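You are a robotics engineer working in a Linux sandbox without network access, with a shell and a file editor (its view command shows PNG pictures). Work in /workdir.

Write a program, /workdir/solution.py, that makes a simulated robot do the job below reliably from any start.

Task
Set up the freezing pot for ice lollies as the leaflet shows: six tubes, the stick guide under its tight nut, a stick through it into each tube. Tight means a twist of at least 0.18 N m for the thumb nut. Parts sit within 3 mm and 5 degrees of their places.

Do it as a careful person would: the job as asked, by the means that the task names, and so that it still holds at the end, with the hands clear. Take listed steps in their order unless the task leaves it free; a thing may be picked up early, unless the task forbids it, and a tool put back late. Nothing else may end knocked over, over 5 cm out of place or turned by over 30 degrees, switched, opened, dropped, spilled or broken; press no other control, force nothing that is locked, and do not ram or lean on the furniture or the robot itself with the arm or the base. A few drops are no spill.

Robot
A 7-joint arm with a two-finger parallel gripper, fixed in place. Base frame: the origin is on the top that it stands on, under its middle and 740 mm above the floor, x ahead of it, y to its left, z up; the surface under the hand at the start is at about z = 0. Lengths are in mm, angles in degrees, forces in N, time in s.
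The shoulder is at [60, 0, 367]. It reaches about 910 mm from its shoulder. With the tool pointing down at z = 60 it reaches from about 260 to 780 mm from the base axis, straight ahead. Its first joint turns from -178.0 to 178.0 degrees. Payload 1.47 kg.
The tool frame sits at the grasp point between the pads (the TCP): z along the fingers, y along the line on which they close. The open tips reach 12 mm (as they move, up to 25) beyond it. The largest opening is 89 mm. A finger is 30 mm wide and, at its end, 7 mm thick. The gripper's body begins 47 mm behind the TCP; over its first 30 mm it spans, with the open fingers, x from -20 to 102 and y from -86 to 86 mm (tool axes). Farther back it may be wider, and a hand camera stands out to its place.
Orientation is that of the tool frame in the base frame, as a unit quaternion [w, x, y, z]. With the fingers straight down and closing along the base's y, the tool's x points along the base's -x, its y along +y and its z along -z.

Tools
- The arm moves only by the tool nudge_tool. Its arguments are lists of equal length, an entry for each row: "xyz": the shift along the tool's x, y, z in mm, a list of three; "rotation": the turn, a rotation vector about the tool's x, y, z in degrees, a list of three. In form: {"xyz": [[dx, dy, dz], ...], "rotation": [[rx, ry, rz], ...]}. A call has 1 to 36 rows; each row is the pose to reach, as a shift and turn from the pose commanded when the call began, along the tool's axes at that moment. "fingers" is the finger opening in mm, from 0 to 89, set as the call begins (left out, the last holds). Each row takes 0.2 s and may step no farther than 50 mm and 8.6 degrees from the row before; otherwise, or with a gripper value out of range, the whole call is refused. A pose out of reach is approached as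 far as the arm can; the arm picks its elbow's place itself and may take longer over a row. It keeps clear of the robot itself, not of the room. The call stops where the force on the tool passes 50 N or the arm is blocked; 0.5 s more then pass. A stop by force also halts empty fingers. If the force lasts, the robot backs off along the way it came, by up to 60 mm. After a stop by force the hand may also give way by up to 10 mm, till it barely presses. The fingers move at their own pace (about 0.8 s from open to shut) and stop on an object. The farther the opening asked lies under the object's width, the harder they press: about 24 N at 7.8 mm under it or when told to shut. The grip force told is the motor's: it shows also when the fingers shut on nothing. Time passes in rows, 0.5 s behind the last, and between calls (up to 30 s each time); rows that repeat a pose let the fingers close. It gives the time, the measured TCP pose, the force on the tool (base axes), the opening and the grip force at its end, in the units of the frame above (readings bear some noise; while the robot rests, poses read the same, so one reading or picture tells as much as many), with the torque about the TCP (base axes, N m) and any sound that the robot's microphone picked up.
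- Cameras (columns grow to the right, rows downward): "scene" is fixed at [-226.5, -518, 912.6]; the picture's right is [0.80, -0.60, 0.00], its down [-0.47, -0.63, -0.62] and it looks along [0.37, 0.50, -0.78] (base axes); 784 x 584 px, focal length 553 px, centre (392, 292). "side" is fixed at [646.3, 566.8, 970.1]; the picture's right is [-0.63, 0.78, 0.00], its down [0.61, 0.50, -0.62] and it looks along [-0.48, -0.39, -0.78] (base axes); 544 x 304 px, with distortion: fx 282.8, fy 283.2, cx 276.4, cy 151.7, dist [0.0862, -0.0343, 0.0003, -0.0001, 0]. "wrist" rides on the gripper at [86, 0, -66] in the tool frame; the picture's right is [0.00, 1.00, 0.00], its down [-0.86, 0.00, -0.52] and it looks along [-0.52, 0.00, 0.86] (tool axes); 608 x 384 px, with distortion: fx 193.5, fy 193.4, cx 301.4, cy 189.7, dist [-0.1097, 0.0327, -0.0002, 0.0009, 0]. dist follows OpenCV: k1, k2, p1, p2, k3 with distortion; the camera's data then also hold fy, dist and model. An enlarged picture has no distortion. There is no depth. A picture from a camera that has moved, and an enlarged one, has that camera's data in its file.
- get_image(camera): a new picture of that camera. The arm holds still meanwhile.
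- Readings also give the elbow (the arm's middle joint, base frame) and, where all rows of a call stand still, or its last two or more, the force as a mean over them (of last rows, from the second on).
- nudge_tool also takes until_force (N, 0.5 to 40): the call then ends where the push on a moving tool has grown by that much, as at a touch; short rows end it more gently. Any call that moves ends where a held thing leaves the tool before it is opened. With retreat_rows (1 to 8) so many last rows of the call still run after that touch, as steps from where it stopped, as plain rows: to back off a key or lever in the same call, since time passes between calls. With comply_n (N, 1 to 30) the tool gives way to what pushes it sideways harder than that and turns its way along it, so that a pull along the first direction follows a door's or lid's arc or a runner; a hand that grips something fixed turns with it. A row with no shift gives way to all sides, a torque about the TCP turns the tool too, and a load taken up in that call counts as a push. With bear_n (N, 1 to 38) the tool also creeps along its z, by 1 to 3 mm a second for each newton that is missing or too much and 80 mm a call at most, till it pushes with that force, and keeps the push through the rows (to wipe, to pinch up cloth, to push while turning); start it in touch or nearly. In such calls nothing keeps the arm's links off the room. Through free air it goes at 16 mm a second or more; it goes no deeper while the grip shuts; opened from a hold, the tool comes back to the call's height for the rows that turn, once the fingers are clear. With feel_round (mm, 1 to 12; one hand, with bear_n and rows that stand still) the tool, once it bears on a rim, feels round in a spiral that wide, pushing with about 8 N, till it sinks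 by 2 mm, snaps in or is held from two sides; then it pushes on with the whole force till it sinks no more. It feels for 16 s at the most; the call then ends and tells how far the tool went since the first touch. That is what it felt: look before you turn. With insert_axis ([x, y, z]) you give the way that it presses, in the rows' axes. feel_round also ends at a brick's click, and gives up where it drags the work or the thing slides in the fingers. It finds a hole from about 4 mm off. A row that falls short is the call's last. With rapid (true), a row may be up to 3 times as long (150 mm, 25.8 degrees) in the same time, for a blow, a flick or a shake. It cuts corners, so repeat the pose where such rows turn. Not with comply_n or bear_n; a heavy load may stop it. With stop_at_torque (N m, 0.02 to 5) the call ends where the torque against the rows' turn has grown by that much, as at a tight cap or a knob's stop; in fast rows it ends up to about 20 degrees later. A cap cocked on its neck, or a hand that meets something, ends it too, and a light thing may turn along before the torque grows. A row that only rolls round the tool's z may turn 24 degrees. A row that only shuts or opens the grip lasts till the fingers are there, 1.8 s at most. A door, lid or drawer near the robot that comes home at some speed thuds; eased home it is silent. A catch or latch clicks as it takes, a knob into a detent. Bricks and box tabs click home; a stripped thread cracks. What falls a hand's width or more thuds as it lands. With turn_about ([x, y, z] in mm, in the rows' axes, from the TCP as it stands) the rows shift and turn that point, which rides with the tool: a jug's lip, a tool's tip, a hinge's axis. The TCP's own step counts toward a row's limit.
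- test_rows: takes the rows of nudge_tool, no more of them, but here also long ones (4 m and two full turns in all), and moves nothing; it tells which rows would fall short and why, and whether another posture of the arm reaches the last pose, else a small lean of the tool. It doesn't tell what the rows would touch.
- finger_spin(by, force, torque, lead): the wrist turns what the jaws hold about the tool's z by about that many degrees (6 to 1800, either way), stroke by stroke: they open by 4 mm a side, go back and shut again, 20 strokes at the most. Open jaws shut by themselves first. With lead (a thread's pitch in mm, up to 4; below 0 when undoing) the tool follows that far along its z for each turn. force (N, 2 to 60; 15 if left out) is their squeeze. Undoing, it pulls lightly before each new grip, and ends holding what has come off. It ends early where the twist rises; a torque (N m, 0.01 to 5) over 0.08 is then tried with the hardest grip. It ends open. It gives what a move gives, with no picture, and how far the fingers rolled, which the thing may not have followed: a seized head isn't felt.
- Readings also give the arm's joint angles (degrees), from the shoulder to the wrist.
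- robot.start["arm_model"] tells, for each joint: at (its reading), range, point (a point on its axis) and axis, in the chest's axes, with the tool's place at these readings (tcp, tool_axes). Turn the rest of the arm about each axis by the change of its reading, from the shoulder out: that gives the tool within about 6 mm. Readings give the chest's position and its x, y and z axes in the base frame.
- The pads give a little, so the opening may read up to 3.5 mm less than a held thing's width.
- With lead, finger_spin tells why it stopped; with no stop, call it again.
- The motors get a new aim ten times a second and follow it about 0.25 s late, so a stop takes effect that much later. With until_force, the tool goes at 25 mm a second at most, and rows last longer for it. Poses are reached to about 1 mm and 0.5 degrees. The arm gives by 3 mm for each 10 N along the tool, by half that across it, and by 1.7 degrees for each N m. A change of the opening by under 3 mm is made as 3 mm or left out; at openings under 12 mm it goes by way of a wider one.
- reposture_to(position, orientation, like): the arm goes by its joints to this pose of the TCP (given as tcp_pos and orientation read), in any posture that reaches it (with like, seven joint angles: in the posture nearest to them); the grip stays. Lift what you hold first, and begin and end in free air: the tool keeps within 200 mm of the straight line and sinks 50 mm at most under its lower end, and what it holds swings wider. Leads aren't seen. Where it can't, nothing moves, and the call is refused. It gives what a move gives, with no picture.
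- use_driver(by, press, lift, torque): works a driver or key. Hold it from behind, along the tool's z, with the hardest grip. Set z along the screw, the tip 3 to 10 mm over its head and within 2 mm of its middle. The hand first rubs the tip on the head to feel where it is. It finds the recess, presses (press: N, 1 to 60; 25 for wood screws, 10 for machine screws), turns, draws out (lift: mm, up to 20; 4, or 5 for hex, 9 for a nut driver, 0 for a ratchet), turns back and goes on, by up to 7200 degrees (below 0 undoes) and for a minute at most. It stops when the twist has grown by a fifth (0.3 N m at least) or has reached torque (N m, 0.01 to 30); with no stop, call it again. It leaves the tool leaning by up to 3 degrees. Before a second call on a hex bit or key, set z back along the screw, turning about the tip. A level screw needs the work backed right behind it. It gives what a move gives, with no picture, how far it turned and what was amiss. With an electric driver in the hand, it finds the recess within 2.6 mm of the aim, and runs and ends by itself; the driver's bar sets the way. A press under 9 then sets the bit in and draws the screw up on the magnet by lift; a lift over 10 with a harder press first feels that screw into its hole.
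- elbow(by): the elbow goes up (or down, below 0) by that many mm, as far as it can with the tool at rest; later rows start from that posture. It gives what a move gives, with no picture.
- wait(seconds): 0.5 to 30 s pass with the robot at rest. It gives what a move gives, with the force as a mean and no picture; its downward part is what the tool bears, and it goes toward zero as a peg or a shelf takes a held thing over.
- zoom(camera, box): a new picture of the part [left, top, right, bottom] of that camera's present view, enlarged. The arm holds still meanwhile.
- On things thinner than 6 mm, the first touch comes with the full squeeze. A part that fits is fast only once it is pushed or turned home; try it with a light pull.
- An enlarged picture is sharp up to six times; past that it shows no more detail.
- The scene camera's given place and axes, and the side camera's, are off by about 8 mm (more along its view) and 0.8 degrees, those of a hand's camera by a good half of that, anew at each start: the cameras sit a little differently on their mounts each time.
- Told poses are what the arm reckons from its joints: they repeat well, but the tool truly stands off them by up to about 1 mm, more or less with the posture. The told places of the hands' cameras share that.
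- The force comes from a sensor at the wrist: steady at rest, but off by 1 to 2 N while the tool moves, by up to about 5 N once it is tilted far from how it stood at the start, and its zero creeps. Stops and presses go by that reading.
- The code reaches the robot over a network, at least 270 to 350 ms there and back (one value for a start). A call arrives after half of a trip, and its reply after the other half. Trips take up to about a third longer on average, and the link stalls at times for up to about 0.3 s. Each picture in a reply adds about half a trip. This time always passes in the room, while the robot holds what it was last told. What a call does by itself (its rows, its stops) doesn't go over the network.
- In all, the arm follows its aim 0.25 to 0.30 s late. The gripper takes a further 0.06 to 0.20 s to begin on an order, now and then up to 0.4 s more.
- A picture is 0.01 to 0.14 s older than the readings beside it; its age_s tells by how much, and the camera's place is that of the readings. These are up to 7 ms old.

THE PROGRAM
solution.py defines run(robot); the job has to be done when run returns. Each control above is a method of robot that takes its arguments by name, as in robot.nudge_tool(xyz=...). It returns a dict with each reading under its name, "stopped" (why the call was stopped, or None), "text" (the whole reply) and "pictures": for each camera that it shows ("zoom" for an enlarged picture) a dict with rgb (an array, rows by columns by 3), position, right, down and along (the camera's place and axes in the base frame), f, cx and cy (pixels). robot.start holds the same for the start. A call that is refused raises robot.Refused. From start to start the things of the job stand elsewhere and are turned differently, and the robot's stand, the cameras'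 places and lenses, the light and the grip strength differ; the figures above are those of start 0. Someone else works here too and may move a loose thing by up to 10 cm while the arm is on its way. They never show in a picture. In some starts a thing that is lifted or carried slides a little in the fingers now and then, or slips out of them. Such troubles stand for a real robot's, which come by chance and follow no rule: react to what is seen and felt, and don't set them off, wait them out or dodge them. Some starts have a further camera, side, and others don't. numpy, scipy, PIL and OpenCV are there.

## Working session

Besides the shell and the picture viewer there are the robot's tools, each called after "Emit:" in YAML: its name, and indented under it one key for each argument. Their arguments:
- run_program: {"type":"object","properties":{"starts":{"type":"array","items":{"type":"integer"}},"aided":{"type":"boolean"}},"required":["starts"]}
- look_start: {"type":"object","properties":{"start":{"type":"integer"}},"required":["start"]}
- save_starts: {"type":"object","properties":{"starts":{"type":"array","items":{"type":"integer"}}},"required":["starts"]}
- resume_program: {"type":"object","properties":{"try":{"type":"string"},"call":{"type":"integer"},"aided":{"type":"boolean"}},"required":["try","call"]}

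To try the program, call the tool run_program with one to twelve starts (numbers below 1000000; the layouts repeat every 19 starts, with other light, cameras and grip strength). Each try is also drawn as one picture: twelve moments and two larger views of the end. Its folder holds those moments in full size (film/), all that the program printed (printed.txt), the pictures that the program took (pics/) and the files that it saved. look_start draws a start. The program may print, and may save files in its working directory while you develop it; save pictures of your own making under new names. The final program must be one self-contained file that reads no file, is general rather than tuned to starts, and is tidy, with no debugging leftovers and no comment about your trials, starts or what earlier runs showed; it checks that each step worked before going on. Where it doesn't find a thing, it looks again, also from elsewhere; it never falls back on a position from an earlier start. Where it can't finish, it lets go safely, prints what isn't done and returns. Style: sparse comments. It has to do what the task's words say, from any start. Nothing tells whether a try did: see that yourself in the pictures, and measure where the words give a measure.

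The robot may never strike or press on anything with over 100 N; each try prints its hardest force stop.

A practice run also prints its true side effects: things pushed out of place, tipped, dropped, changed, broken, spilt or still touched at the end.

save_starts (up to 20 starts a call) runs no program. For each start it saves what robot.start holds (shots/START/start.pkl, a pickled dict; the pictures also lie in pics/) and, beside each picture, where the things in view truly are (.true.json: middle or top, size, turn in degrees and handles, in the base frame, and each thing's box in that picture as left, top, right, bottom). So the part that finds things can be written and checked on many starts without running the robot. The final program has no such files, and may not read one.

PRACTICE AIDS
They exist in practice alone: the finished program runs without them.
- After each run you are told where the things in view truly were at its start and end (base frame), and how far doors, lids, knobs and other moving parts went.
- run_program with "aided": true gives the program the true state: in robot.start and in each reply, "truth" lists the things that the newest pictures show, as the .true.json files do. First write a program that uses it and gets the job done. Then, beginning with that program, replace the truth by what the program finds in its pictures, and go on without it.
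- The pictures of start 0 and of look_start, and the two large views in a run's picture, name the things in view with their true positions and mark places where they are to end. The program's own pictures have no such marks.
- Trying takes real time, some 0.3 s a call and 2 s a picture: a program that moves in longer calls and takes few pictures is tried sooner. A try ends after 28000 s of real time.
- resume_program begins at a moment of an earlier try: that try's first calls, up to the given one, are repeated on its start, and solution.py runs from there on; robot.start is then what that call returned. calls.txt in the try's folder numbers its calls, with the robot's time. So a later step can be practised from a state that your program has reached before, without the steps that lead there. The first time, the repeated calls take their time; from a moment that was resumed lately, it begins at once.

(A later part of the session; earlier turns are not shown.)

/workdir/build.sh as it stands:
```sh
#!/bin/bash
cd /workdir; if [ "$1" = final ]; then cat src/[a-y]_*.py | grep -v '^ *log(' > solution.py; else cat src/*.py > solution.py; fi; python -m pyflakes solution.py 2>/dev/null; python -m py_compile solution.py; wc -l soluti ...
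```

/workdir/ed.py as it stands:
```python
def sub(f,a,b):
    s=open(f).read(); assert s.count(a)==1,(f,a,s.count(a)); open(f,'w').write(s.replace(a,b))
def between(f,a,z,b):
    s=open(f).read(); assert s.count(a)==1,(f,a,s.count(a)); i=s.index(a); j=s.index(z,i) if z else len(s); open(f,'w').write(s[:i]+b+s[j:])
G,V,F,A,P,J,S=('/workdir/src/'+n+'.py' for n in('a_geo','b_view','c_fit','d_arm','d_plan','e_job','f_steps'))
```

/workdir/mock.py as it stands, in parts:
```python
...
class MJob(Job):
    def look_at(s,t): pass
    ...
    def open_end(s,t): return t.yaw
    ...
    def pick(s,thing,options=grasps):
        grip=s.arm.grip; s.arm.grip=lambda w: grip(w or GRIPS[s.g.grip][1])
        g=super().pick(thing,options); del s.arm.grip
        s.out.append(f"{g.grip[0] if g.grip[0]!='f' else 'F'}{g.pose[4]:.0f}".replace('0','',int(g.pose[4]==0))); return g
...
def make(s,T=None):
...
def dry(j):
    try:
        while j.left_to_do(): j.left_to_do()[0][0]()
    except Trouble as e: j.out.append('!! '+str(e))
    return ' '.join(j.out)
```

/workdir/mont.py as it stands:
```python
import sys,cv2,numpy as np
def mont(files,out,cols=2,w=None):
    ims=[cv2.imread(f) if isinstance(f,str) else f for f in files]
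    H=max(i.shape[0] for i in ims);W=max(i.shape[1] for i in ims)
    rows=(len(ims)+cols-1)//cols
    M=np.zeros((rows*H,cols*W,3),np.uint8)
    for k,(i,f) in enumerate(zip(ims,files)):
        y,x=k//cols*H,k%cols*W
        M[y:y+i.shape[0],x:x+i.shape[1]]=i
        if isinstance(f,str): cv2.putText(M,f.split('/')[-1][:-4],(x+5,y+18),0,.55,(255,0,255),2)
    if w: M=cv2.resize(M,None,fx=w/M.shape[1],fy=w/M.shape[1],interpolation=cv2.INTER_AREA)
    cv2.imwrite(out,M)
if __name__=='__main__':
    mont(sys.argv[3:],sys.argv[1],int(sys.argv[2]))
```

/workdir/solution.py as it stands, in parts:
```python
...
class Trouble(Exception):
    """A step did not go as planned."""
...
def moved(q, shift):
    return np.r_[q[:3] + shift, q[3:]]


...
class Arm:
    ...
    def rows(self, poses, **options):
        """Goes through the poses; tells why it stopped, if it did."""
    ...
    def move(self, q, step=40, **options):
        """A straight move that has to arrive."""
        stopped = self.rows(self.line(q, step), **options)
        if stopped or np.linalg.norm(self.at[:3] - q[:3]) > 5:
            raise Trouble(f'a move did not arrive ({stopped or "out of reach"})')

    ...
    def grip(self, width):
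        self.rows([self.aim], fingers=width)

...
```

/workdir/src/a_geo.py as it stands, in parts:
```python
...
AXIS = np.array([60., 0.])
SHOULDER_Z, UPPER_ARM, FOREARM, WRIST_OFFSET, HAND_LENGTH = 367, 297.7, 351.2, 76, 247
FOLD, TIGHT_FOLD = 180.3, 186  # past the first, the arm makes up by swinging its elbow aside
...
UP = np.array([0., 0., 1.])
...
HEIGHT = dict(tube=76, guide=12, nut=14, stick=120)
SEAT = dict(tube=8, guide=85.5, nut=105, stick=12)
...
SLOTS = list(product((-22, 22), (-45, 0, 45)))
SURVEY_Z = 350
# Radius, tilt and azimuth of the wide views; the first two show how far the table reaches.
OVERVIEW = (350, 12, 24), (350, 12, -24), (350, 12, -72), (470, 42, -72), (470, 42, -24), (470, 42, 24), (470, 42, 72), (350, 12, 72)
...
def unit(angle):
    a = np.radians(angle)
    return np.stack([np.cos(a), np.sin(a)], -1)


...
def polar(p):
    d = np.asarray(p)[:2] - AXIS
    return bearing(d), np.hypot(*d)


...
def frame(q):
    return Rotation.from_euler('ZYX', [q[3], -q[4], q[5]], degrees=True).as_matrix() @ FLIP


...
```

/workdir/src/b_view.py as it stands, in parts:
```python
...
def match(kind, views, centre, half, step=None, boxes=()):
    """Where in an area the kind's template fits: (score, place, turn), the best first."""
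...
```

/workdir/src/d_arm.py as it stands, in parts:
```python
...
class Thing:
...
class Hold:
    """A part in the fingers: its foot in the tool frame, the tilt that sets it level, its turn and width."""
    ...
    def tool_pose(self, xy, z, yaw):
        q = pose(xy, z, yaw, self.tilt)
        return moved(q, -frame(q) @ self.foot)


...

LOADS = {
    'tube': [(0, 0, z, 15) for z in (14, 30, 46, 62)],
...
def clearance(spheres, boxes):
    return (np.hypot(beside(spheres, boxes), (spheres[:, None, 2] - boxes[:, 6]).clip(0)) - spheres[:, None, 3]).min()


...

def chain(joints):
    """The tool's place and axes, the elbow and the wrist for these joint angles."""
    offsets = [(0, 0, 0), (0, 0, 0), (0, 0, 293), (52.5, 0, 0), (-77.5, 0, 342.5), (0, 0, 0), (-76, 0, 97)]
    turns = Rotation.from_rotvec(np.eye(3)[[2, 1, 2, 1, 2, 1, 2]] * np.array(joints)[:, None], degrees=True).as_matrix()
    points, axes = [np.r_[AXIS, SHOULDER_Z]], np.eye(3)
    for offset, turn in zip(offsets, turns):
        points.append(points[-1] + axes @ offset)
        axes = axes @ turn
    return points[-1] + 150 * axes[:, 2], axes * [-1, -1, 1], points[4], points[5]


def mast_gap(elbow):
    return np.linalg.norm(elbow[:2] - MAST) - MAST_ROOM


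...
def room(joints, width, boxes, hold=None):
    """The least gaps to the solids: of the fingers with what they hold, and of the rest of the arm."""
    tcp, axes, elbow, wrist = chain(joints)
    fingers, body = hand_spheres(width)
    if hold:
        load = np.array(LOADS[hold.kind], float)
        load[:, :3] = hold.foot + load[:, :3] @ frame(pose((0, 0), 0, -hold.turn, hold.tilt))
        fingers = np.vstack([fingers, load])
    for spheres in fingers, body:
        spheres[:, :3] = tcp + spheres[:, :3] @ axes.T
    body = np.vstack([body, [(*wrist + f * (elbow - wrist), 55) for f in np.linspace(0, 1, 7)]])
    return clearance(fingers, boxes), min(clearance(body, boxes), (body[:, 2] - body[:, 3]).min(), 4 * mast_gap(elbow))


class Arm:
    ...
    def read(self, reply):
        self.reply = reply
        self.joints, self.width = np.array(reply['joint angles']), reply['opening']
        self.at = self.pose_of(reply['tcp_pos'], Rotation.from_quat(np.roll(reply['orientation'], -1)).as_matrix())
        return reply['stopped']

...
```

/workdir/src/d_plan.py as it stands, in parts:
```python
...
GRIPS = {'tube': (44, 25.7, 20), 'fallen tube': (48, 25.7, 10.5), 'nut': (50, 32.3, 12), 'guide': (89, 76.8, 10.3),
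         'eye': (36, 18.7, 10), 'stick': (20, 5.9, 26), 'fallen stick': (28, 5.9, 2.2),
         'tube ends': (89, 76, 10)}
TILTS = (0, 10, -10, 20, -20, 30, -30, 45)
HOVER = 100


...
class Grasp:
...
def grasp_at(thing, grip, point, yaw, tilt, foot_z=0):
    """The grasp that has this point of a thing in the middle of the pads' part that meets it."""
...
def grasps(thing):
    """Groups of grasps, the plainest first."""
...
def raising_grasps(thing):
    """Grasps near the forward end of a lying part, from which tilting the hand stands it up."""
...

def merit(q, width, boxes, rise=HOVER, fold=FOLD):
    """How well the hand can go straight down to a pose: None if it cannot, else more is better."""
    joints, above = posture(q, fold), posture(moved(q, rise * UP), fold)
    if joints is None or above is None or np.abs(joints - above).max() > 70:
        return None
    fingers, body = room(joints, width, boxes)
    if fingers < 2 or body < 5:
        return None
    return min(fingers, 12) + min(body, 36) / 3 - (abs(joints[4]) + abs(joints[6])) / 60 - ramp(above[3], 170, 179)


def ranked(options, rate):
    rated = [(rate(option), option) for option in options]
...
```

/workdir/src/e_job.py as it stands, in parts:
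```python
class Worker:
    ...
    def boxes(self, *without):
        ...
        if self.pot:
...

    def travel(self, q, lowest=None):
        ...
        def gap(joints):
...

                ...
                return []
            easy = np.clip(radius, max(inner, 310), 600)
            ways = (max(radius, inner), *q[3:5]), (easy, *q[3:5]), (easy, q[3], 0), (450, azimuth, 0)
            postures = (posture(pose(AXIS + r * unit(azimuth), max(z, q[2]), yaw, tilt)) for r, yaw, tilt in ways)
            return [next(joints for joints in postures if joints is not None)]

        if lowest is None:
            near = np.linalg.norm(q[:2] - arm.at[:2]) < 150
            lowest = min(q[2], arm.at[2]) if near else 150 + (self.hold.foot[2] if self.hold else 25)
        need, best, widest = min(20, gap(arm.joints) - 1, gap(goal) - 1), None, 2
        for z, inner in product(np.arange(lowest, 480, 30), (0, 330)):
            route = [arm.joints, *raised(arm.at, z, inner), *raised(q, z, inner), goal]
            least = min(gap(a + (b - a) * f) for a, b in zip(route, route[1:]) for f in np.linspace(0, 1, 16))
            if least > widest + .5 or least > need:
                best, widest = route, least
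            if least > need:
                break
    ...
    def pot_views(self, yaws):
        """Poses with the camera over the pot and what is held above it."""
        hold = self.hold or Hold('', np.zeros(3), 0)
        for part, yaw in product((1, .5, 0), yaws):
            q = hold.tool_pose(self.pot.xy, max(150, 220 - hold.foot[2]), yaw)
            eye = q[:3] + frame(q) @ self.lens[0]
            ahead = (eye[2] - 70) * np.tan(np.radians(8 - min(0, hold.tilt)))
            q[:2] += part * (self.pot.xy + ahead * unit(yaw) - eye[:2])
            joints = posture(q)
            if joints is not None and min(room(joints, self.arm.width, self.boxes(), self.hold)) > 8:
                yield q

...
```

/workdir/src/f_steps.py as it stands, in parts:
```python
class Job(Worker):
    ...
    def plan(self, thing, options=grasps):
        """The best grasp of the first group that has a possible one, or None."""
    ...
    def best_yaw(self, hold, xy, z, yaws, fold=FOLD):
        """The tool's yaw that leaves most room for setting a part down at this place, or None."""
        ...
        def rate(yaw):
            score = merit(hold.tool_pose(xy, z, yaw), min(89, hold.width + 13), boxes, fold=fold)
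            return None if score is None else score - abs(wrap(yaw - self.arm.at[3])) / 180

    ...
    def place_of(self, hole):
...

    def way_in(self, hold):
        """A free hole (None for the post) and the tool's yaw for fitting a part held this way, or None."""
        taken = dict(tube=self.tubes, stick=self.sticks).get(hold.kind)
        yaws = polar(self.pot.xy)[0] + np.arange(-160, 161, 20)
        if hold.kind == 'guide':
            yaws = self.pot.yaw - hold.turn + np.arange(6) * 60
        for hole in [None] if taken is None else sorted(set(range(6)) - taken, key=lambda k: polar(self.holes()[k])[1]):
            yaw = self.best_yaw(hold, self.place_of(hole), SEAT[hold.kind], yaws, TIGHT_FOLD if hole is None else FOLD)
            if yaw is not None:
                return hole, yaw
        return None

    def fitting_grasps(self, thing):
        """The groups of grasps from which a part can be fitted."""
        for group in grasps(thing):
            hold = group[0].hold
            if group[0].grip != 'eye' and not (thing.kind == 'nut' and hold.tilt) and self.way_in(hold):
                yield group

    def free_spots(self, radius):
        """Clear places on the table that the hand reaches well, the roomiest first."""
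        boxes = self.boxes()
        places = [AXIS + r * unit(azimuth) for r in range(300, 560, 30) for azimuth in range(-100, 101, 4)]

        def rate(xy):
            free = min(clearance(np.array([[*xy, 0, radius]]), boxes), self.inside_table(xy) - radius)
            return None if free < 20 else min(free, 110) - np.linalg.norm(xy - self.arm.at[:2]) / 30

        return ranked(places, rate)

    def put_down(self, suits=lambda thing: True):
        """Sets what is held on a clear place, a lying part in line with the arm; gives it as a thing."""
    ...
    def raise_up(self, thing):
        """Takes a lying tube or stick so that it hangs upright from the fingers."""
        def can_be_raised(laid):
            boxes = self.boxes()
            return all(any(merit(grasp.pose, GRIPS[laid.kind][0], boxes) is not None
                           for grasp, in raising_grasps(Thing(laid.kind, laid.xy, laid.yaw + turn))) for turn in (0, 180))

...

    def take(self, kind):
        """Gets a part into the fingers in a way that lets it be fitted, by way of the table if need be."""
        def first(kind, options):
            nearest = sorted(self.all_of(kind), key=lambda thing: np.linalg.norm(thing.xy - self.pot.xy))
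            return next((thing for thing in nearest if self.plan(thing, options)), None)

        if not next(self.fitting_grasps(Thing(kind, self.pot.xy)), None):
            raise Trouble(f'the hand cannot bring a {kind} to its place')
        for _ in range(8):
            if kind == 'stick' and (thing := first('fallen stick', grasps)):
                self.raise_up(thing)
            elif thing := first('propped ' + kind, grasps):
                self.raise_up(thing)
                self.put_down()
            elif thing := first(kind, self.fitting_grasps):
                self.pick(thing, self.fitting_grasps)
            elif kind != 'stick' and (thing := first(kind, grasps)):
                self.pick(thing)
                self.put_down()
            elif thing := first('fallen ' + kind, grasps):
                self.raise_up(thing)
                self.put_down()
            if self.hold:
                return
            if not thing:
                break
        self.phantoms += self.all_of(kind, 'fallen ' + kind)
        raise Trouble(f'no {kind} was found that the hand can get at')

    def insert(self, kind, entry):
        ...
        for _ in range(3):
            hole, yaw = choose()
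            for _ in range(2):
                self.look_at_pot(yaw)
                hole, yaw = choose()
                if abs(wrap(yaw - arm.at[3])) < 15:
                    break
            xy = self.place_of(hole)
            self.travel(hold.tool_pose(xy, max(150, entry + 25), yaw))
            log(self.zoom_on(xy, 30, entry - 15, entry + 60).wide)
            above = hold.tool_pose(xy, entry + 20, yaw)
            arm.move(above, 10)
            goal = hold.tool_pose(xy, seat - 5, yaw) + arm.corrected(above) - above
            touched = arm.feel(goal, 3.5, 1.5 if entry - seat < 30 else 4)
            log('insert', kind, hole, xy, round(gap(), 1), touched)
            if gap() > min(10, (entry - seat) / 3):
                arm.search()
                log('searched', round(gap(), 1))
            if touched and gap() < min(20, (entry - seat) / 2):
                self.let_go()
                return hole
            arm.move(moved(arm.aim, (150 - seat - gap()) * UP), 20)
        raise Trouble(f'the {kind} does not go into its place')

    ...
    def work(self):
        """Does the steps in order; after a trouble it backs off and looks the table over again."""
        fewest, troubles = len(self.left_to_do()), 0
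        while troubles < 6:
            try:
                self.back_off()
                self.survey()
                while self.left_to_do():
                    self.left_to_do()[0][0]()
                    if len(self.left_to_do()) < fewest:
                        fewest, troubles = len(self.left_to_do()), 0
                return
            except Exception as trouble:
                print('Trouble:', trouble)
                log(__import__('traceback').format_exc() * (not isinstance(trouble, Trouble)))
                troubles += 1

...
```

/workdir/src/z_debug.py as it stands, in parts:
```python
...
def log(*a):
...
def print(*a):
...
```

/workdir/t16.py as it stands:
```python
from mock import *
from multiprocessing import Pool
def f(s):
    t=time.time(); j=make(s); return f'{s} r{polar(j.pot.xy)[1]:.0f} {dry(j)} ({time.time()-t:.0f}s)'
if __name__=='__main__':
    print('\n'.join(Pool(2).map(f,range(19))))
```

View /tmp/a.png

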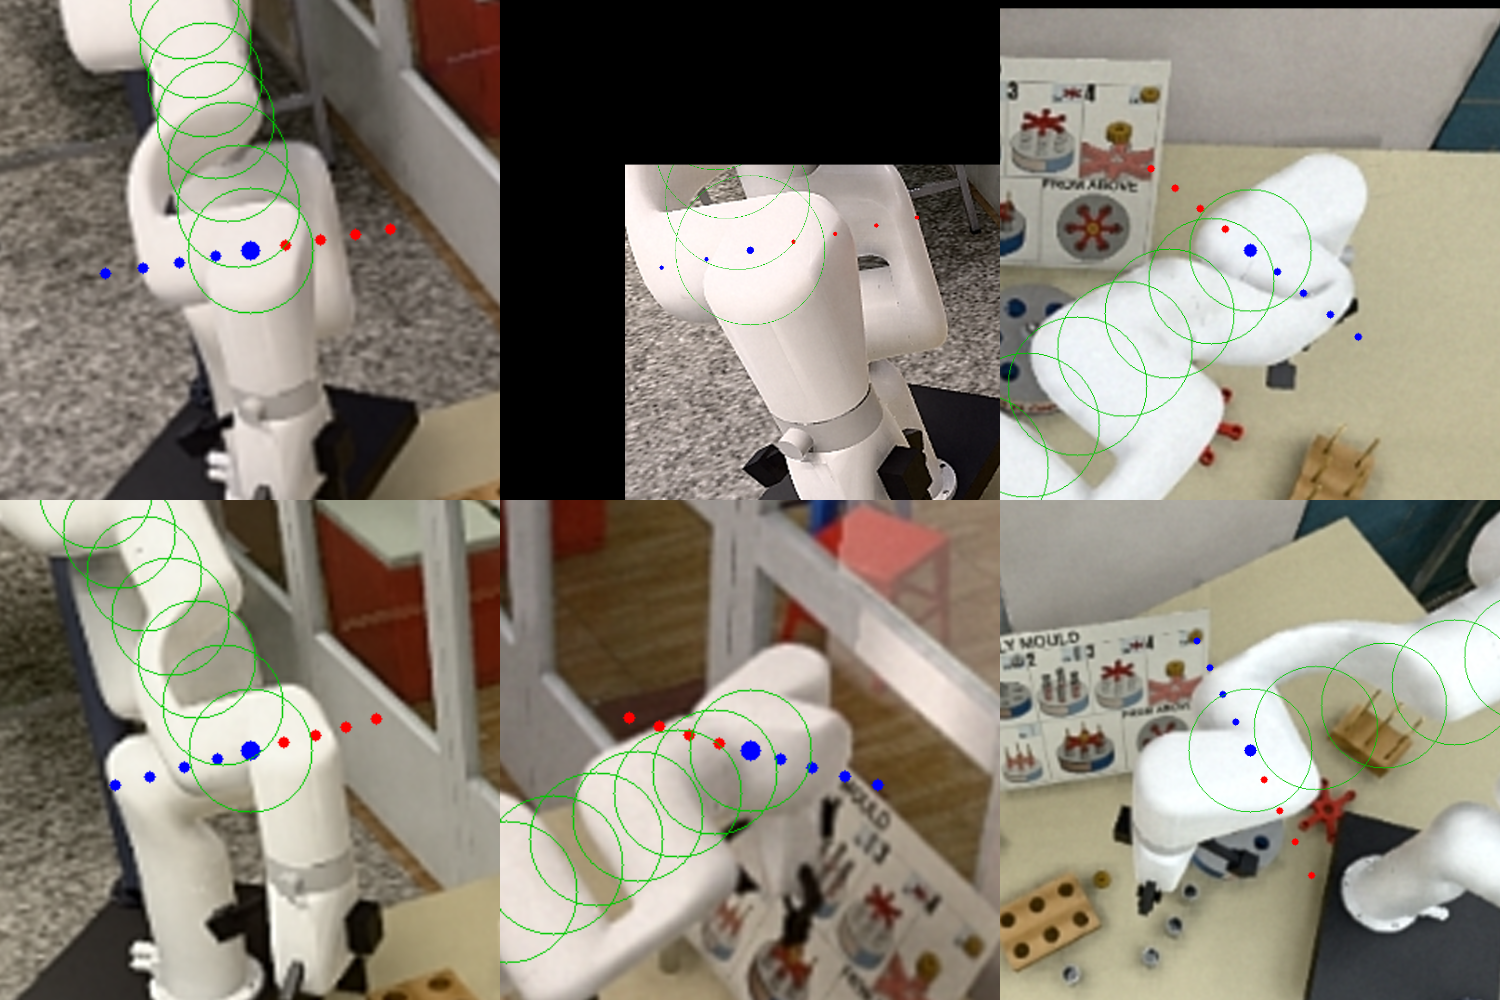

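```bash
cd /workdir && python - <<'E'
from ed import *
between(A,"def chain(joints):","def mast_gap(",'''def chain(joints):
    """The tool's place and axes, the elbow, the wrist and the forearm's axes for these joint angles."""
    offsets = [(0, 0, 0), (0, 0, 0), (0, 0, 293), (52.5, 0, 0), (-77.5, 0, 342.5), (0, 0, 0), (-76, 0, 97)]
    turns = Rotation.from_rotvec(np.eye(3)[[2, 1, 2, 1, 2, 1, 2]] * np.array(joints)[:, None], degrees=True).as_matrix()
    points, axes = [np.r_[AXIS, SHOULDER_Z]], [np.eye(3)]
    for offset, turn in zip(offsets, turns):
        points.append(points[-1] + axes[-1] @ offset)
        axes.append(axes[-1] @ turn)
    return points[-1] + 150 * axes[-1][:, 2], axes[-1] * [-1, -1, 1], points[4], points[5], axes[5]


''')
sub(A,"    tcp, axes, elbow, wrist = chain(joints)","    tcp, axes, elbow, wrist, forearm = chain(joints)")
sub(A,"""    body = np.vstack([body, [(*wrist + f * (elbow - wrist), 55) for f in np.linspace(0, 1, 7)]])
""","""    body = np.vstack([body, [(*wrist + f * (elbow - wrist), 55) for f in np.linspace(0, 1, 7)],
                      [(*wrist + forearm @ centre, radius) for *centre, radius in WRIST_HOUSING]])
""")
sub(A,"""LOADS = {""","""WRIST_HOUSING = (0, -58, 0, 48), (0, -72, -60, 38), (0, -55, -120, 40)

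LOADS = {""")
between(S,"    def way_in(self, hold):","    def free_spots(",'''    def way_in(self, hold):
        """A free hole (None for the post) and the tool's yaw for fitting a part held this way, or None."""
        taken = dict(tube=self.tubes, stick=self.sticks).get(hold.kind)
        yaws = polar(self.pot.xy)[0] + np.arange(-160, 161, 20)
        if hold.kind == 'guide':
            yaws = self.pot.yaw - hold.turn + np.arange(6) * 60
        for hole in [None] if taken is None else sorted(set(range(6)) - taken, key=self.distance_of):
            yaw = self.best_yaw(hold, self.place_of(hole), SEAT[hold.kind], yaws, TIGHT_FOLD if hole is None else FOLD)
            if yaw is not None:
                return hole, yaw
        return None

    def fitting_grasps(self, thing, options=grasps):
        """The groups of grasps from which a part can be fitted, first those for the cramped holes near the stand."""
        groups = [group for group in options(thing) if group[0].grip != 'eye' and not (thing.kind == 'nut' and group[0].hold.tilt)]
        ways = [(self.way_in(group[0].hold), group) for group in groups]
        return ranked(ways, lambda way: way[0] and -self.distance_of(way[0][0]))

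''')
E
grep -n "fitting_grasps\|raising_grasps" src/*.py
```

```text
src/d_plan.py:68:def raising_grasps(thing):
src/f_steps.py:98:    def fitting_grasps(self, thing, options=grasps):
src/f_steps.py:171:                           for grasp, in raising_grasps(Thing(laid.kind, laid.xy, laid.yaw + turn))) for turn in (0, 180))
src/f_steps.py:177:        self.pick(thing, raising_grasps)
src/f_steps.py:185:        if not next(self.fitting_grasps(Thing(kind, self.pot.xy)), None):
src/f_steps.py:193:            elif thing := first(kind, self.fitting_grasps):
src/f_steps.py:194:                self.pick(thing, self.fitting_grasps)
```

```bash
cd /workdir && python - <<'E'
from ed import *
between(S,"    def fitting_grasps(self, thing","    def free_spots(",'''    def fitting_grasps(self, thing):
        """The groups of grasps from which a part can be fitted, first those for the cramped holes near the stand."""
        def rate(group):
            hold = group[0].hold
            way = group[0].grip != 'eye' and not (thing.kind == 'nut' and hold.tilt) and self.way_in(hold)
            return -self.distance_of(way[0]) if way else None

        return ranked(grasps(thing), rate)

''')
sub(S,'''    def way_in(self, hold):''','''    def distance_of(self, hole):
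        return polar(self.place_of(hole))[1]

    def way_in(self, hold):''')
sub(S,"if not next(self.fitting_grasps(Thing(kind, self.pot.xy)), None):","if not self.fitting_grasps(Thing(kind, self.pot.xy)):")
between(S,"        def can_be_raised(laid):","    def take(",'''        def options(laid):
            return (group for group in raising_grasps(laid) if group[0].hold.tilt in tilts)

        def can_be_raised(laid):
            return all(self.plan(Thing(laid.kind, laid.xy, laid.yaw + turn), options) for turn in (0, 180))

        self.pick(thing)
        holds = [grasp.hold for grasp, in raising_grasps(Thing(self.hold.kind, thing.xy))]
        tilts = {hold.tilt for hold in holds if hold.kind == 'tube' or self.way_in(hold)}
        thing = self.put_down(can_be_raised)
        if thing.kind == 'fallen tube':
            self.look_at(thing)
            thing.yaw = self.open_end(thing)
        self.pick(thing, options)

''')
between(P,"def raising_grasps(thing):","def merit(",'''def raising_grasps(thing):
    """Grasps near the forward end of a lying tube, or either end of a stick, from which tilting the hand stands it up."""
    kind, width = thing.kind.split()[1], GRIPS[thing.kind][1]
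    for (turn, tilt, upright), end in product(RAISINGS, (0, 180) if kind == 'stick' else (0,)):
        point, foot = (np.r_[thing.xy + along * unit(thing.yaw + end), width / 2] for along in (HEIGHT[kind] / 2 - 17, -HEIGHT[kind] / 2))
        q = grasp_at(thing, thing.kind, point, thing.yaw + end + turn, tilt).pose
        yield [Grasp(q, Hold(kind, (foot - q[:3]) @ frame(q), upright, 0, width), thing.kind)]


''')
sub(P,"HOVER = 100\n","RAISINGS = (180, 50, -40), (0, -25, 65)  # the hand's turn and tilt on a lying part, and its tilt with that upright\nHOVER = 100\n")
sub(S,"while troubles < 6:","while troubles < 10:")
E
OMP_NUM_THREADS=1 python t16.py; cat > t36.py <<'E'
from mock import *
from multiprocessing import Pool
def f(s):
    out=[]
    for d in (0,0),(-70,0),(70,0),(0,70),(0,-70):
        j=make(s); j.pot.xy=j.pot.xy+d; j.things=[t for t in j.things if t.kind in('leaflet','tube block','stick block')]
        if clearance(np.array([[*j.pot.xy,0,90]]),j.boxes()[:-4])<0: continue
        j.tubes=set(range(6)); j.guide_on=j.nut_on=j.tight=True
        order=sorted(range(6),key=j.distance_of); o=''
        holds=[g.hold for g, in raising_grasps(Thing('fallen stick',np.array([400.,0])))][::2]
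        for n in range(6):
            j.sticks=set(order[:n]); w=[bool(j.way_in(h)) for h in holds]; o+='-AB*'[w[0]+2*w[1]]
        j.sticks=set(order[:5]); j.things.append(Thing('fallen stick',j.free_spots(62)[0],30)); 
        out.append(f'r{polar(j.pot.xy)[1]:.0f} {o} {dry(j)}')
    return f'{s} '+' | '.join(out)
if __name__=='__main__':
    print('\n'.join(Pool(2).map(f,range(19))))
E
OMP_NUM_THREADS=1 python t36.py
```

```text
0 r334 t t10 t t t F F50 t g n-20 n T160 s s s s s s (13s)
1 r513 t t t t10 t t g n T160 s s s s s s (13s)
2 r542 t t t t t F-20 F50 t g n-20 n T160 s s10 s10 s10 s20 s20 (13s)
3 r353 t t t t t t20 e g n T160 s s s s s s (12s)
4 r316 t t t t t t10 e g n T160 s s s s s s (13s)
5 r260 t10 t t t t t e g n T160 s10 s s s s s (13s)
6 r454 t t t t t10 t20 e g n T160 s s s s s s (12s)
7 r334 t t10 t t t t30 g n T160 s s s s s s (13s)
8 r342 t t t t t t g n-10 n T160 s s s s s s (13s)
9 r386 t t t t t t g n10 n T160 s s s s s s (13s)
10 r462 t t t10 t t t10 e g n T160 s s s s s s (13s)
11 r314 t t t t t t g n T160 s s s s s s (13s)
12 r364 t t t10 t t t g n T160 s s s s s s (12s)
13 r321 t t t t t t g n T160 s s s10 s s s (13s)
14 r215 t20 t10 t10 t t t10 g n T160 s20 s10 s10 s s s (12s)
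15 r279 t t t t t t e-10 g n T160 s s s s s s (13s)
16 r428 t t t t t10 t g n T160 s s s-10 s s s10 (13s)
17 r290 t t t t t t g n-20 n T160 s s s s s s (13s)
18 r344 t t t t t t g n T160 s s s s s s (11s)
0 r334 AAAAA- F !! there is no room to put the fallen stick down | r265 AAAAAA F F50 | r348 AAAAA- F !! there is no room to put the fallen stick down | r335 AAAAAA F F50
1 r513 AAAAA- F !! there is no room to put the fallen stick down | r443 AAAAAA F F50 | r582 AAAA-- F !! there is no room to put the fallen stick down | r509 AAAAA- F !! there is no room to put the fallen stick down | r526 AAAAA- F !! there is no room to put the fallen stick down
2 r542 AAAA-- F !! there is no room to put the fallen stick down | r482 AAAAAA F F50 | r604 AAAA-- F !! there is no room to put the fallen stick down | r512 AAAAA- F !! there is no room to put the fallen stick down | r579 AAAA-- F !! there is no room to put the fallen stick down
3 r353 AAAAAA F F50 | r290 AAAAAA F F50 | r418 AAAAAA F F50 | r386 AAAAAA F F50 | r331 AAAAAA F F50
4 r316 AAAAAA F F50 | r265 AAAAAA F F50 | r374 AAAAAA F F50 | r364 AAAAAA F F50 | r278 AAAAAA F F50
5 r260 AAAAAA F F50 | r192 AAAAAA F F50 | r328 AAAAAA F F50 | r252 AAAAAA F F50 | r284 AAAAAA F F50
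6 r454 AAAAAA F F50 | r397 AAAAAA F F50 | r514 AAAAA- F !! there is no room to put the fallen stick down | r420 AAAAAA F F50 | r496 AAAAA- F !! there is no room to put the fallen stick down
7 r334 AAAAAA F F50 | r276 AAAAAA F F50 | r375 AAAAA- F !! there is no room to put the fallen stick down | r303 AAAAA- F !! there is no room to put the fallen stick down
8 r342 AAAAAA F F50 | r277 AAAAAA F F50 | r408 AAAAA- F !! there is no room to put the fallen stick down | r371 AAAAAA F F50 | r325 AAAAAA F F50
9 r386 AAAAA- F !! there is no room to put the fallen stick down | r318 AAAAAA F F50 | r456 AAAAA- F !! there is no room to put the fallen stick down | r381 AAAAAA F F50
10 r462 AAAAAA F F50 !! a pose is out of reach | r393 AAAAAA F F50 | r532 AAAA-- F !! there is no room to put the fallen stick down | r475 AAAAAA F F50 | r461 AAAAA- F !! there is no room to put the fallen stick down
11 r314 AAAAAA F F50 | r244 AAAAAA F F50 | r383 AAAAAA F F50 | r317 AAAAAA F F50 | r325 AAAAA- F !! there is no room to put the fallen stick down
12 r364 AAAAAA F F50 | r294 AAAAAA F F50 | r434 AAAAAA F F50 | r377 AAAAAA F F50 | r364 AAAAAA F F50
13 r321 AAAAAA F F50 | r267 AAAAAA F F50 | r366 AAAAAA F F50 | r285 AAAAAA F F50
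14 r215 AAAAAA F F50 | r282 AAAAAA F F50 | r250 AAAAAA F F50 | r200 AAAAAA F F50
15 r279 AAAAAA F F50 | r335 AAAAAA F F50 | r330 AAAAAA F F50 | r239 AAAAAA F F50
16 r428 AAAAA- F !! there is no room to put the fallen stick down | r360 AAAAAA F F50 | r422 AAAAAA F F50
17 r290 AAAAAA F F50 | r230 AAAAAA F F50 | r354 AAAAA- F !! there is no room to put the fallen stick down | r328 AAAAAA F F50 | r266 AAAAAA F F50
18 r344 AAAAAA F F50 | r275 AAAAAA F F50 | r414 AAAAAA F F50 | r359 AAAAAA F F50 | r343 AAAAAA F F50
```

```bash
cd /workdir && grep -n "^RAISINGS" src/d_plan.py && cat > t37.py <<'E'
from mock import *
import lib
from multiprocessing import Pool
lib.RAISINGS=(180,50,-40),(180,60,-30),(180,70,-20),(0,-40,50),(0,-30,60)
def f(s):
    out=[]
    for d in (0,0),(-70,0),(70,0),(0,70),(0,-70):
        j=make(s); j.pot.xy=j.pot.xy+d; j.things=[t for t in j.things if t.kind in('leaflet','tube block','stick block')]
        if clearance(np.array([[*j.pot.xy,0,90]]),j.boxes()[:-4])<0: continue
        j.tubes=set(range(6)); j.guide_on=j.nut_on=j.tight=True
        order=sorted(range(6),key=j.distance_of); j.sticks=set(order[:5])
        holds=[g.hold for g, in raising_grasps(Thing('fallen stick',np.array([400.,0])))][::2]
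        o=''.join('-X'[bool(j.way_in(h))] for h in holds)
        if d==(0,0):
            spots=j.free_spots(62); boxes=j.boxes(); n=np.zeros(5,int)
            for xy in spots:
                m=[merit(g.pose,28,boxes) is not None for g, in raising_grasps(Thing('fallen stick',xy,polar(xy)[0]))]
                n+=np.reshape(m,(5,2)).any(1)
            o+=f' {len(spots)}{n.tolist()}'
        out.append(f'r{polar(j.pot.xy)[1]:.0f} {o}')
    return f'{s} '+' | '.join(out)
if __name__=='__main__':
    print('\n'.join(Pool(2).map(f,range(19))))
E
OMP_NUM_THREADS=1 python t37.py
```

```text
8:RAISINGS = (180, 50, -40), (0, -25, 65)  # the hand's turn and tilt on a lying part, and its tilt with that upright
0 r334 -XX-- 255[42, 26, 0, 186, 214] | r265 XXX-- | r348 -XX-- | r335 XXX--
1 r513 -XX-- 158[29, 11, 0, 97, 118] | r443 XXX-- | r582 --X-- | r509 -XX-- | r526 -XX--
2 r542 -XX-- 334[88, 25, 0, 226, 272] | r482 XXX-- | r604 --X-- | r512 -XX-- | r579 --X--
3 r353 XXX-- 293[43, 20, 0, 190, 231] | r290 XXX-- | r418 XXXX- | r386 XXX-- | r331 XXX--
4 r316 XXX-- 282[58, 35, 0, 202, 236] | r265 XXX-- | r374 XXX-- | r364 XXX-- | r278 XXX--
5 r260 XXX-- 282[42, 25, 0, 210, 240] | r192 XXX-- | r328 XXX-- | r252 XXX-- | r284 XXX--
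6 r454 XXXX- 301[74, 33, 0, 218, 258] | r397 XXX-- | r514 -XX-- | r420 XXX-- | r496 -XX--
7 r334 XXX-- 314[66, 39, 0, 239, 278] | r276 XXX-- | r375 -XX-- | r303 -XX--
8 r342 XXX-- 259[56, 33, 0, 194, 225] | r277 XXX-- | r408 --X-- | r371 XXX-- | r325 XXX--
9 r386 -XX-- 266[59, 31, 0, 192, 229] | r318 XXX-- | r456 -XX-- | r381 XXX--
10 r462 XXX-- 345[63, 37, 0, 250, 292] | r393 XXX-- | r532 -XX-- | r475 XXX-- | r461 -XX--
11 r314 XXX-- 269[41, 20, 0, 185, 219] | r244 XXX-- | r383 XXX-- | r317 XXX-- | r325 -XX--
12 r364 XXX-- 275[57, 32, 0, 190, 228] | r294 XXX-- | r434 XXXX- | r377 XXX-- | r364 XXX--
13 r321 XXX-- 320[70, 41, 0, 240, 280] | r267 XXX-- | r366 XXX-- | r285 XXX--
14 r215 XXX-- 274[18, 12, 0, 183, 218] | r282 XXX-- | r250 XXX-- | r200 XXX--
15 r279 XXX-- 318[68, 39, 0, 236, 277] | r335 XXX-- | r330 XXX-- | r239 XXX--
16 r428 -XX-- 300[47, 23, 0, 208, 243] | r360 XXX-- | r422 XXX--
17 r290 XXX-- 256[58, 35, 0, 197, 225] | r230 XXX-- | r354 -XX-- | r328 XXX-- | r266 XXX--
18 r344 XXX-- 277[58, 31, 0, 186, 231] | r275 XXX-- | r414 XXX-- | r359 XXX-- | r343 XXX--
```

```bash
cd /workdir && python - <<'E'
from ed import *
sub(P,"RAISINGS = (180, 50, -40), (0, -25, 65)  # the hand's turn and tilt on a lying part, and its tilt with that upright\n",
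"# The hand's turn and tilt on a lying part, and its tilt when that part is upright.\nRAISINGS = (180, 50, -40), (0, -25, 65), (180, 60, -30), (180, 65, -25)\n")
sub(S,"min(89, hold.width + 13), boxes, fold=fold)","min(89, hold.width + 13), boxes, max(HOVER, CARRY_Z - z), fold)")
sub(G,"SURVEY_Z = 350\n","CARRY_Z, SURVEY_Z = 150, 350\n")
sub(S,"hold.tool_pose(xy, max(150, entry + 25), yaw)","hold.tool_pose(xy, CARRY_Z, yaw)")
sub(S,"(150 - seat - gap()) * UP","(CARRY_Z - seat - gap()) * UP")
sub(J,"else 150 + (self.hold","else CARRY_Z + (self.hold")
sub(J,"max(150, 220 - hold.foot[2])","max(CARRY_Z, 220 - hold.foot[2])")
E
sed -i "s/w\[0\]+2\*w\[1\]/w[0]+2*(w[2] or w[3])/" t36.py; OMP_NUM_THREADS=1 python t36.py | cut -c1-200; OMP_NUM_THREADS=1 python t16.py | grep -c '!!'; cat dev/scenario.py; cat t17.py
```

```text
0 r334 *****B F F60 | r265 ****** F F50 | r348 *****B F F60 | r335 ****** F F50
1 r513 *****B F F60 | r443 ****** F F50 | r582 ****BB F F65 | r509 *****B F F60 | r526 *****B F F65
2 r542 ****BB F F60 | r482 ****** F F50 | r604 ****BB F F65 | r512 *****B F F60 | r579 ****BB F F65
3 r353 ****** F F50 | r290 ****** F F50 | r418 ****** F F50 | r386 ****** F F50 | r331 ****** F F50
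4 r316 ****** F F50 | r265 ****** F F50 | r374 ****** F F50 | r364 ****** F F50 | r278 ****** F F50
5 r260 ****** F F50 | r192 ****** F F50 | r328 ****** F F50 | r252 ****** F F50 | r284 ****** F F50
6 r454 ****** F F50 | r397 ****** F F50 | r514 *****B F F60 | r420 ****** F F50 | r496 *****B F F60
7 r334 ****** F F50 | r276 ****** F F50 | r375 *****B F F60 | r303 *****B F F60
8 r342 ****** F F50 | r277 ****** F F50 | r408 *****B F F65 | r371 ****** F F50 | r325 ****** F F50
9 r386 *****B F F60 | r318 ****** F F50 | r456 *****B F F60 | r381 ****** F F50
10 r462 ****** F F50 | r393 ****** F F50 | r532 ****BB F F60 | r475 ****** F F50 | r461 *****B F F60
11 r314 ****** F F50 | r244 ****** F F50 | r383 ****** F F50 | r317 ****** F F50 | r325 *****B F F60
12 r364 ****** F F50 | r294 ****** F F50 | r434 ****** F F50 | r377 ****** F F50 | r364 ****** F F50
13 r321 ****** F F50 | r267 ****** F F50 | r366 ****** F F50 | r285 ****** F F50
14 r215 ****** F F50 | r282 ****** F F50 | r250 ****** F F50 | r200 ****** F F50
15 r279 ****** F F50 | r335 ****** F F50 | r330 ****** F F50 | r239 ****** F F50
16 r428 *****B F F60 | r360 ****** F F50 | r422 ****** F F50
17 r290 ****** F F50 | r230 ****** F F50 | r354 *****B F F60 | r328 ****** F F50 | r266 ****** F F50
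18 r344 ****** F F50 | r275 ****** F F50 | r414 ****** F F50 | r359 ****** F F50 | r343 ****** F F50
0


def stage(job):
    rng = np.random.default_rng(int(job.pot.xy[0]) + int(job.robot.start['tcp_pos'][0]))
    arm = job.arm
    def edge_spots(block, hx, hy):
        for side in range(4):
            n = block.yaw + 90 * side; d, l = (hx, hy) if side % 2 == 0 else (hy, hx)
            for a in np.linspace(-l + 25, l - 25, 3):
                yield block.xy + d * unit(n) + a * unit(n + 90), n
    tb, sb = job.all_of('tube block')[0], job.all_of('stick block')[0]
    ring = [(job.pot.xy + 90 * unit(a), a) for a in range(0, 360, 20)]
    plans = dict(
        block=[(p + 38 * unit(n), 0, n + 180 + rng.uniform(-25, 25)) for p, n in edge_spots(tb, 85, 56)],
        pot=[(p + 42 * unit(n), 0, n + 180 + rng.uniform(-10, 10)) for p, n in ring],
        along=[(p + 22 * unit(n) + 35 * unit(n + t), 0, n - t * 1.08) for p, n in edge_spots(tb, 85, 56) for t in (90, -90)],
        onblock=[(tb.point(s * 40, 0), 32, tb.yaw + 180 * (s > 0)) for s in (1, -1)],
        onpot=[(job.pot.xy + 66 * unit(job.pot.yaw + 30 + a), 58, job.pot.yaw + 30 + a + t) for a in range(0, 360, 60) for t in (130, -130)])
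    used = []
    for name in SCENARIO:
        tube = next(t for t in job.all_of('tube') if (g := job.plan(t)) and g.pose[4] == 0)
        job.pick(tube); hold = job.hold; boxes = job.boxes()
        for i in rng.permutation(len(plans[name])):
            xy, z, heading = plans[name][i]
            if any(np.linalg.norm(xy - u) < 110 for u in used) or (z == 0 and clearance(np.array([[*xy, 0, 14]]), boxes) < 4): continue
            ways = [(Hold('tube', hold.foot, t), heading + 180 * (t > 0)) for t in (27, -27)]
            ways = [(h, y) for h, y in ways if merit(h.tool_pose(xy, z + 6, y), 40, boxes) is not None]
            if ways:
                h, y = ways[0]; used.append(xy)
                job.travel(h.tool_pose(xy, z + 110, y)); arm.move(h.tool_pose(xy, z + 25, y), 20); arm.feel(h.tool_pose(xy, z + 3, y), 2, 2)
                log('STAGED', name, xy, heading)
                job.things.append(Thing('propped tube', xy + 30 * unit(heading), heading)); job.let_go()
                break
        else:
            job.put_down()


def _run(robot):
    job = Job(robot)
    job.survey()
    try: stage(job)
    except Trouble as e: print(e)
    job.left_to_do = lambda: [(job.fit_tube, 'tube')] * (6 - len(job.tubes))
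    job.work()
    print('tubes', job.tubes)
# dry runs with one thing displaced by up to 10 cm
from mock import *
from multiprocessing import Pool
def f(n):
    rng=np.random.default_rng(n); s=n%19; T=layout(s); kind=['pot','nut','guide','tube','stick block'][n//19%5]
    c=[t for t in T if t.kind==kind]
    if not c: return None
    t=c[rng.integers(len(c))]; rad={'pot':90,'nut':17,'guide':66,'tube':14,'stick block':70}[kind]
    others=[u for u in T if u is not t and not(kind=='stick block' and u.kind=='stick')]
    bx=np.array([b for u in others for b in solids(u)]+[(0,0,0,0,0,95,100)],float)
    for _ in range(50):
        d=rng.uniform(50,100)*unit(rng.uniform(0,360))
        if clearance(np.array([[*(t.xy+d),0,rad]]),bx)>10 and (t.xy+d)[0]>rad-40: break
    else: return None
    for u in T:
        if u not in others: u.xy=u.xy+d
    j=make(s,T); r=dry(j)
    if '!!' in r: return f'{s} {kind} -> {t.xy.round()} r{polar(t.xy)[1]:.0f} {r[r.index("!!"):]}'
    return ''
if __name__=='__main__':
    R=[r for r in Pool(2).map(f,range(95*2)) if r is not None]; print(len(R)); print('\n'.join(r for r in R if r))
```

```bash
cd /workdir && cat > t38.py <<'E'
import glob,re,collections
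C=collections.Counter(); runs=0; slipruns=0; picks=collections.Counter()
for f in sorted(glob.glob('runs/0[12]*/log.txt')):
    L=open(f).read().split('\n')
    if not any('grip<pick' in l for l in L): continue
    runs+=1; w=None; n=0; prev=None; pk=collections.Counter()
    for l in L:
        m=re.match(r'#\d+ \d+s (\S+) \[([^\]]*)\] .* w([\d.]+) ',l)
        if not m: continue
        who,q,ww=m[1],[float(x) for x in m[2].split(',')],float(m[3])
        if who.startswith('grip<pick') and ww>3: w={6:'stick',25:'tube',26:'tube',32:'nut',33:'nut',19:'eye',18:'eye',77:'guide',76:'guide',5:'stick'}.get(round(ww),ww); z0=q[2]; pk[w]+=1
        if 'left the tool' in l:
            n+=1; print(f[5:-8],w,who[:34],'dz',round(q[2]-z0)); C[w]+=1
    if n: slipruns+=1; picks+=pk
print(runs,slipruns,C,picks)
E
python t38.py
```

```text
016_start51 tube move<pick<take<fit_tube dz 74
021_start100 tube move<pick<take<insert dz 100
021_start100 eye swing<travel<put_down<take<insert dz 159
021_start79 tube move<pick<take<insert dz 59
021_start79 tube swing<travel<look_at_pot<insert<fi dz 191
021_start79 tube move<pick<raise_up<take dz 100
021_start79 tube move<pick<raise_up<take dz 76
022_start119 tube move<pick<take<insert dz 100
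022_start119 tube swing<travel<look_at_pot<insert<fi dz 167
022_start119 tube move<pick<take<insert dz 88
022_start119 tube grip<pick<raise_up<take dz 0
023_start111 tube move<pick<stage dz 88
024_start108 tube move<pick<stage dz 62
024_start113 tube move<pick<stage dz 66
025_start101 tube feel<insert<fit_tube<work dz 35
025_start101 tube move<pick<take<insert dz 73
025_start101 tube move<pick<raise_up<take dz 77
025_start101 guide move<pick<take<insert dz 100
025_start105 eye move<pick<take<insert dz 55
025_start128 stick swing<travel<look_at_pot<insert<fi dz 139
025_start128 stick move<lay_stick_down<back_off<work dz 89
025_start97 tube move<pick<take<insert dz 59
025_start97 tube move<put_down<raise_up<take dz 21
025_start97 tube move<put_down<take<insert dz 132
30 11 Counter({'tube': 19, 'eye': 2, 'stick': 2, 'guide': 1}) Counter({'tube': 104, 'stick': 47, 'guide': 8, 'nut': 7, 'eye': 5, 49.9: 3, 43.9: 1, 44.5: 1, 49.6: 1, 28.0: 1})
```

```bash
cd /workdir && cat > dev/drops.py <<'E'


class Job(Job):
    rng = None
    def drop(s, where):
        log('STAGED drop', s.hold.kind, where, s.arm.at.round())
        s.arm.grip(min(89, s.arm.width + 12)); s.arm.rows([s.arm.aim] * 3); s.hold = None; s.mode = None
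        raise Trouble('staged drop')
    def pick(s, thing, options=grasps):
        if s.rng is None:
            s.rng = np.random.default_rng(int(s.robot.start['tcp_pos'][0] * 10)); s.left = dict(DROPS)
        grasp = super().pick(thing, options); s.mode = None
        if grasp:
            kind = s.hold.kind.split()[-1]
            if s.left.get(kind, 0) > 0 and s.rng.random() < dict(stick=.5, tube=.4).get(kind, 1):
                s.left[kind] -= 1
                s.mode = s.rng.choice(['lift', 'transit', 'pot', 'hover'], p=[.55, .2, .15, .1])
                if s.mode == 'lift':
                    s.arm.move(moved(s.arm.aim, -s.rng.uniform(0, 45) * UP), 15); s.drop('lift')
        return grasp
    mode = None
    def travel(s, q, lowest=None):
        if s.hold and s.mode == 'transit':
            super().travel(np.r_[s.arm.at[:2] + (q[:2] - s.arm.at[:2]) * s.rng.uniform(.2, .8), max(q[2], s.arm.at[2]), q[3:]], lowest); s.drop('transit')
        super().travel(q, lowest)
        if s.hold and s.mode == 'pot': s.drop('pot')
        if s.hold and s.mode == 'hover': s.mode = 'pot'
E
./build.sh; (cat dev/drops.py; echo "DROPS = dict(guide=1, nut=1, stick=3)") >> solution.py
```

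```text
1584 solution.py
```

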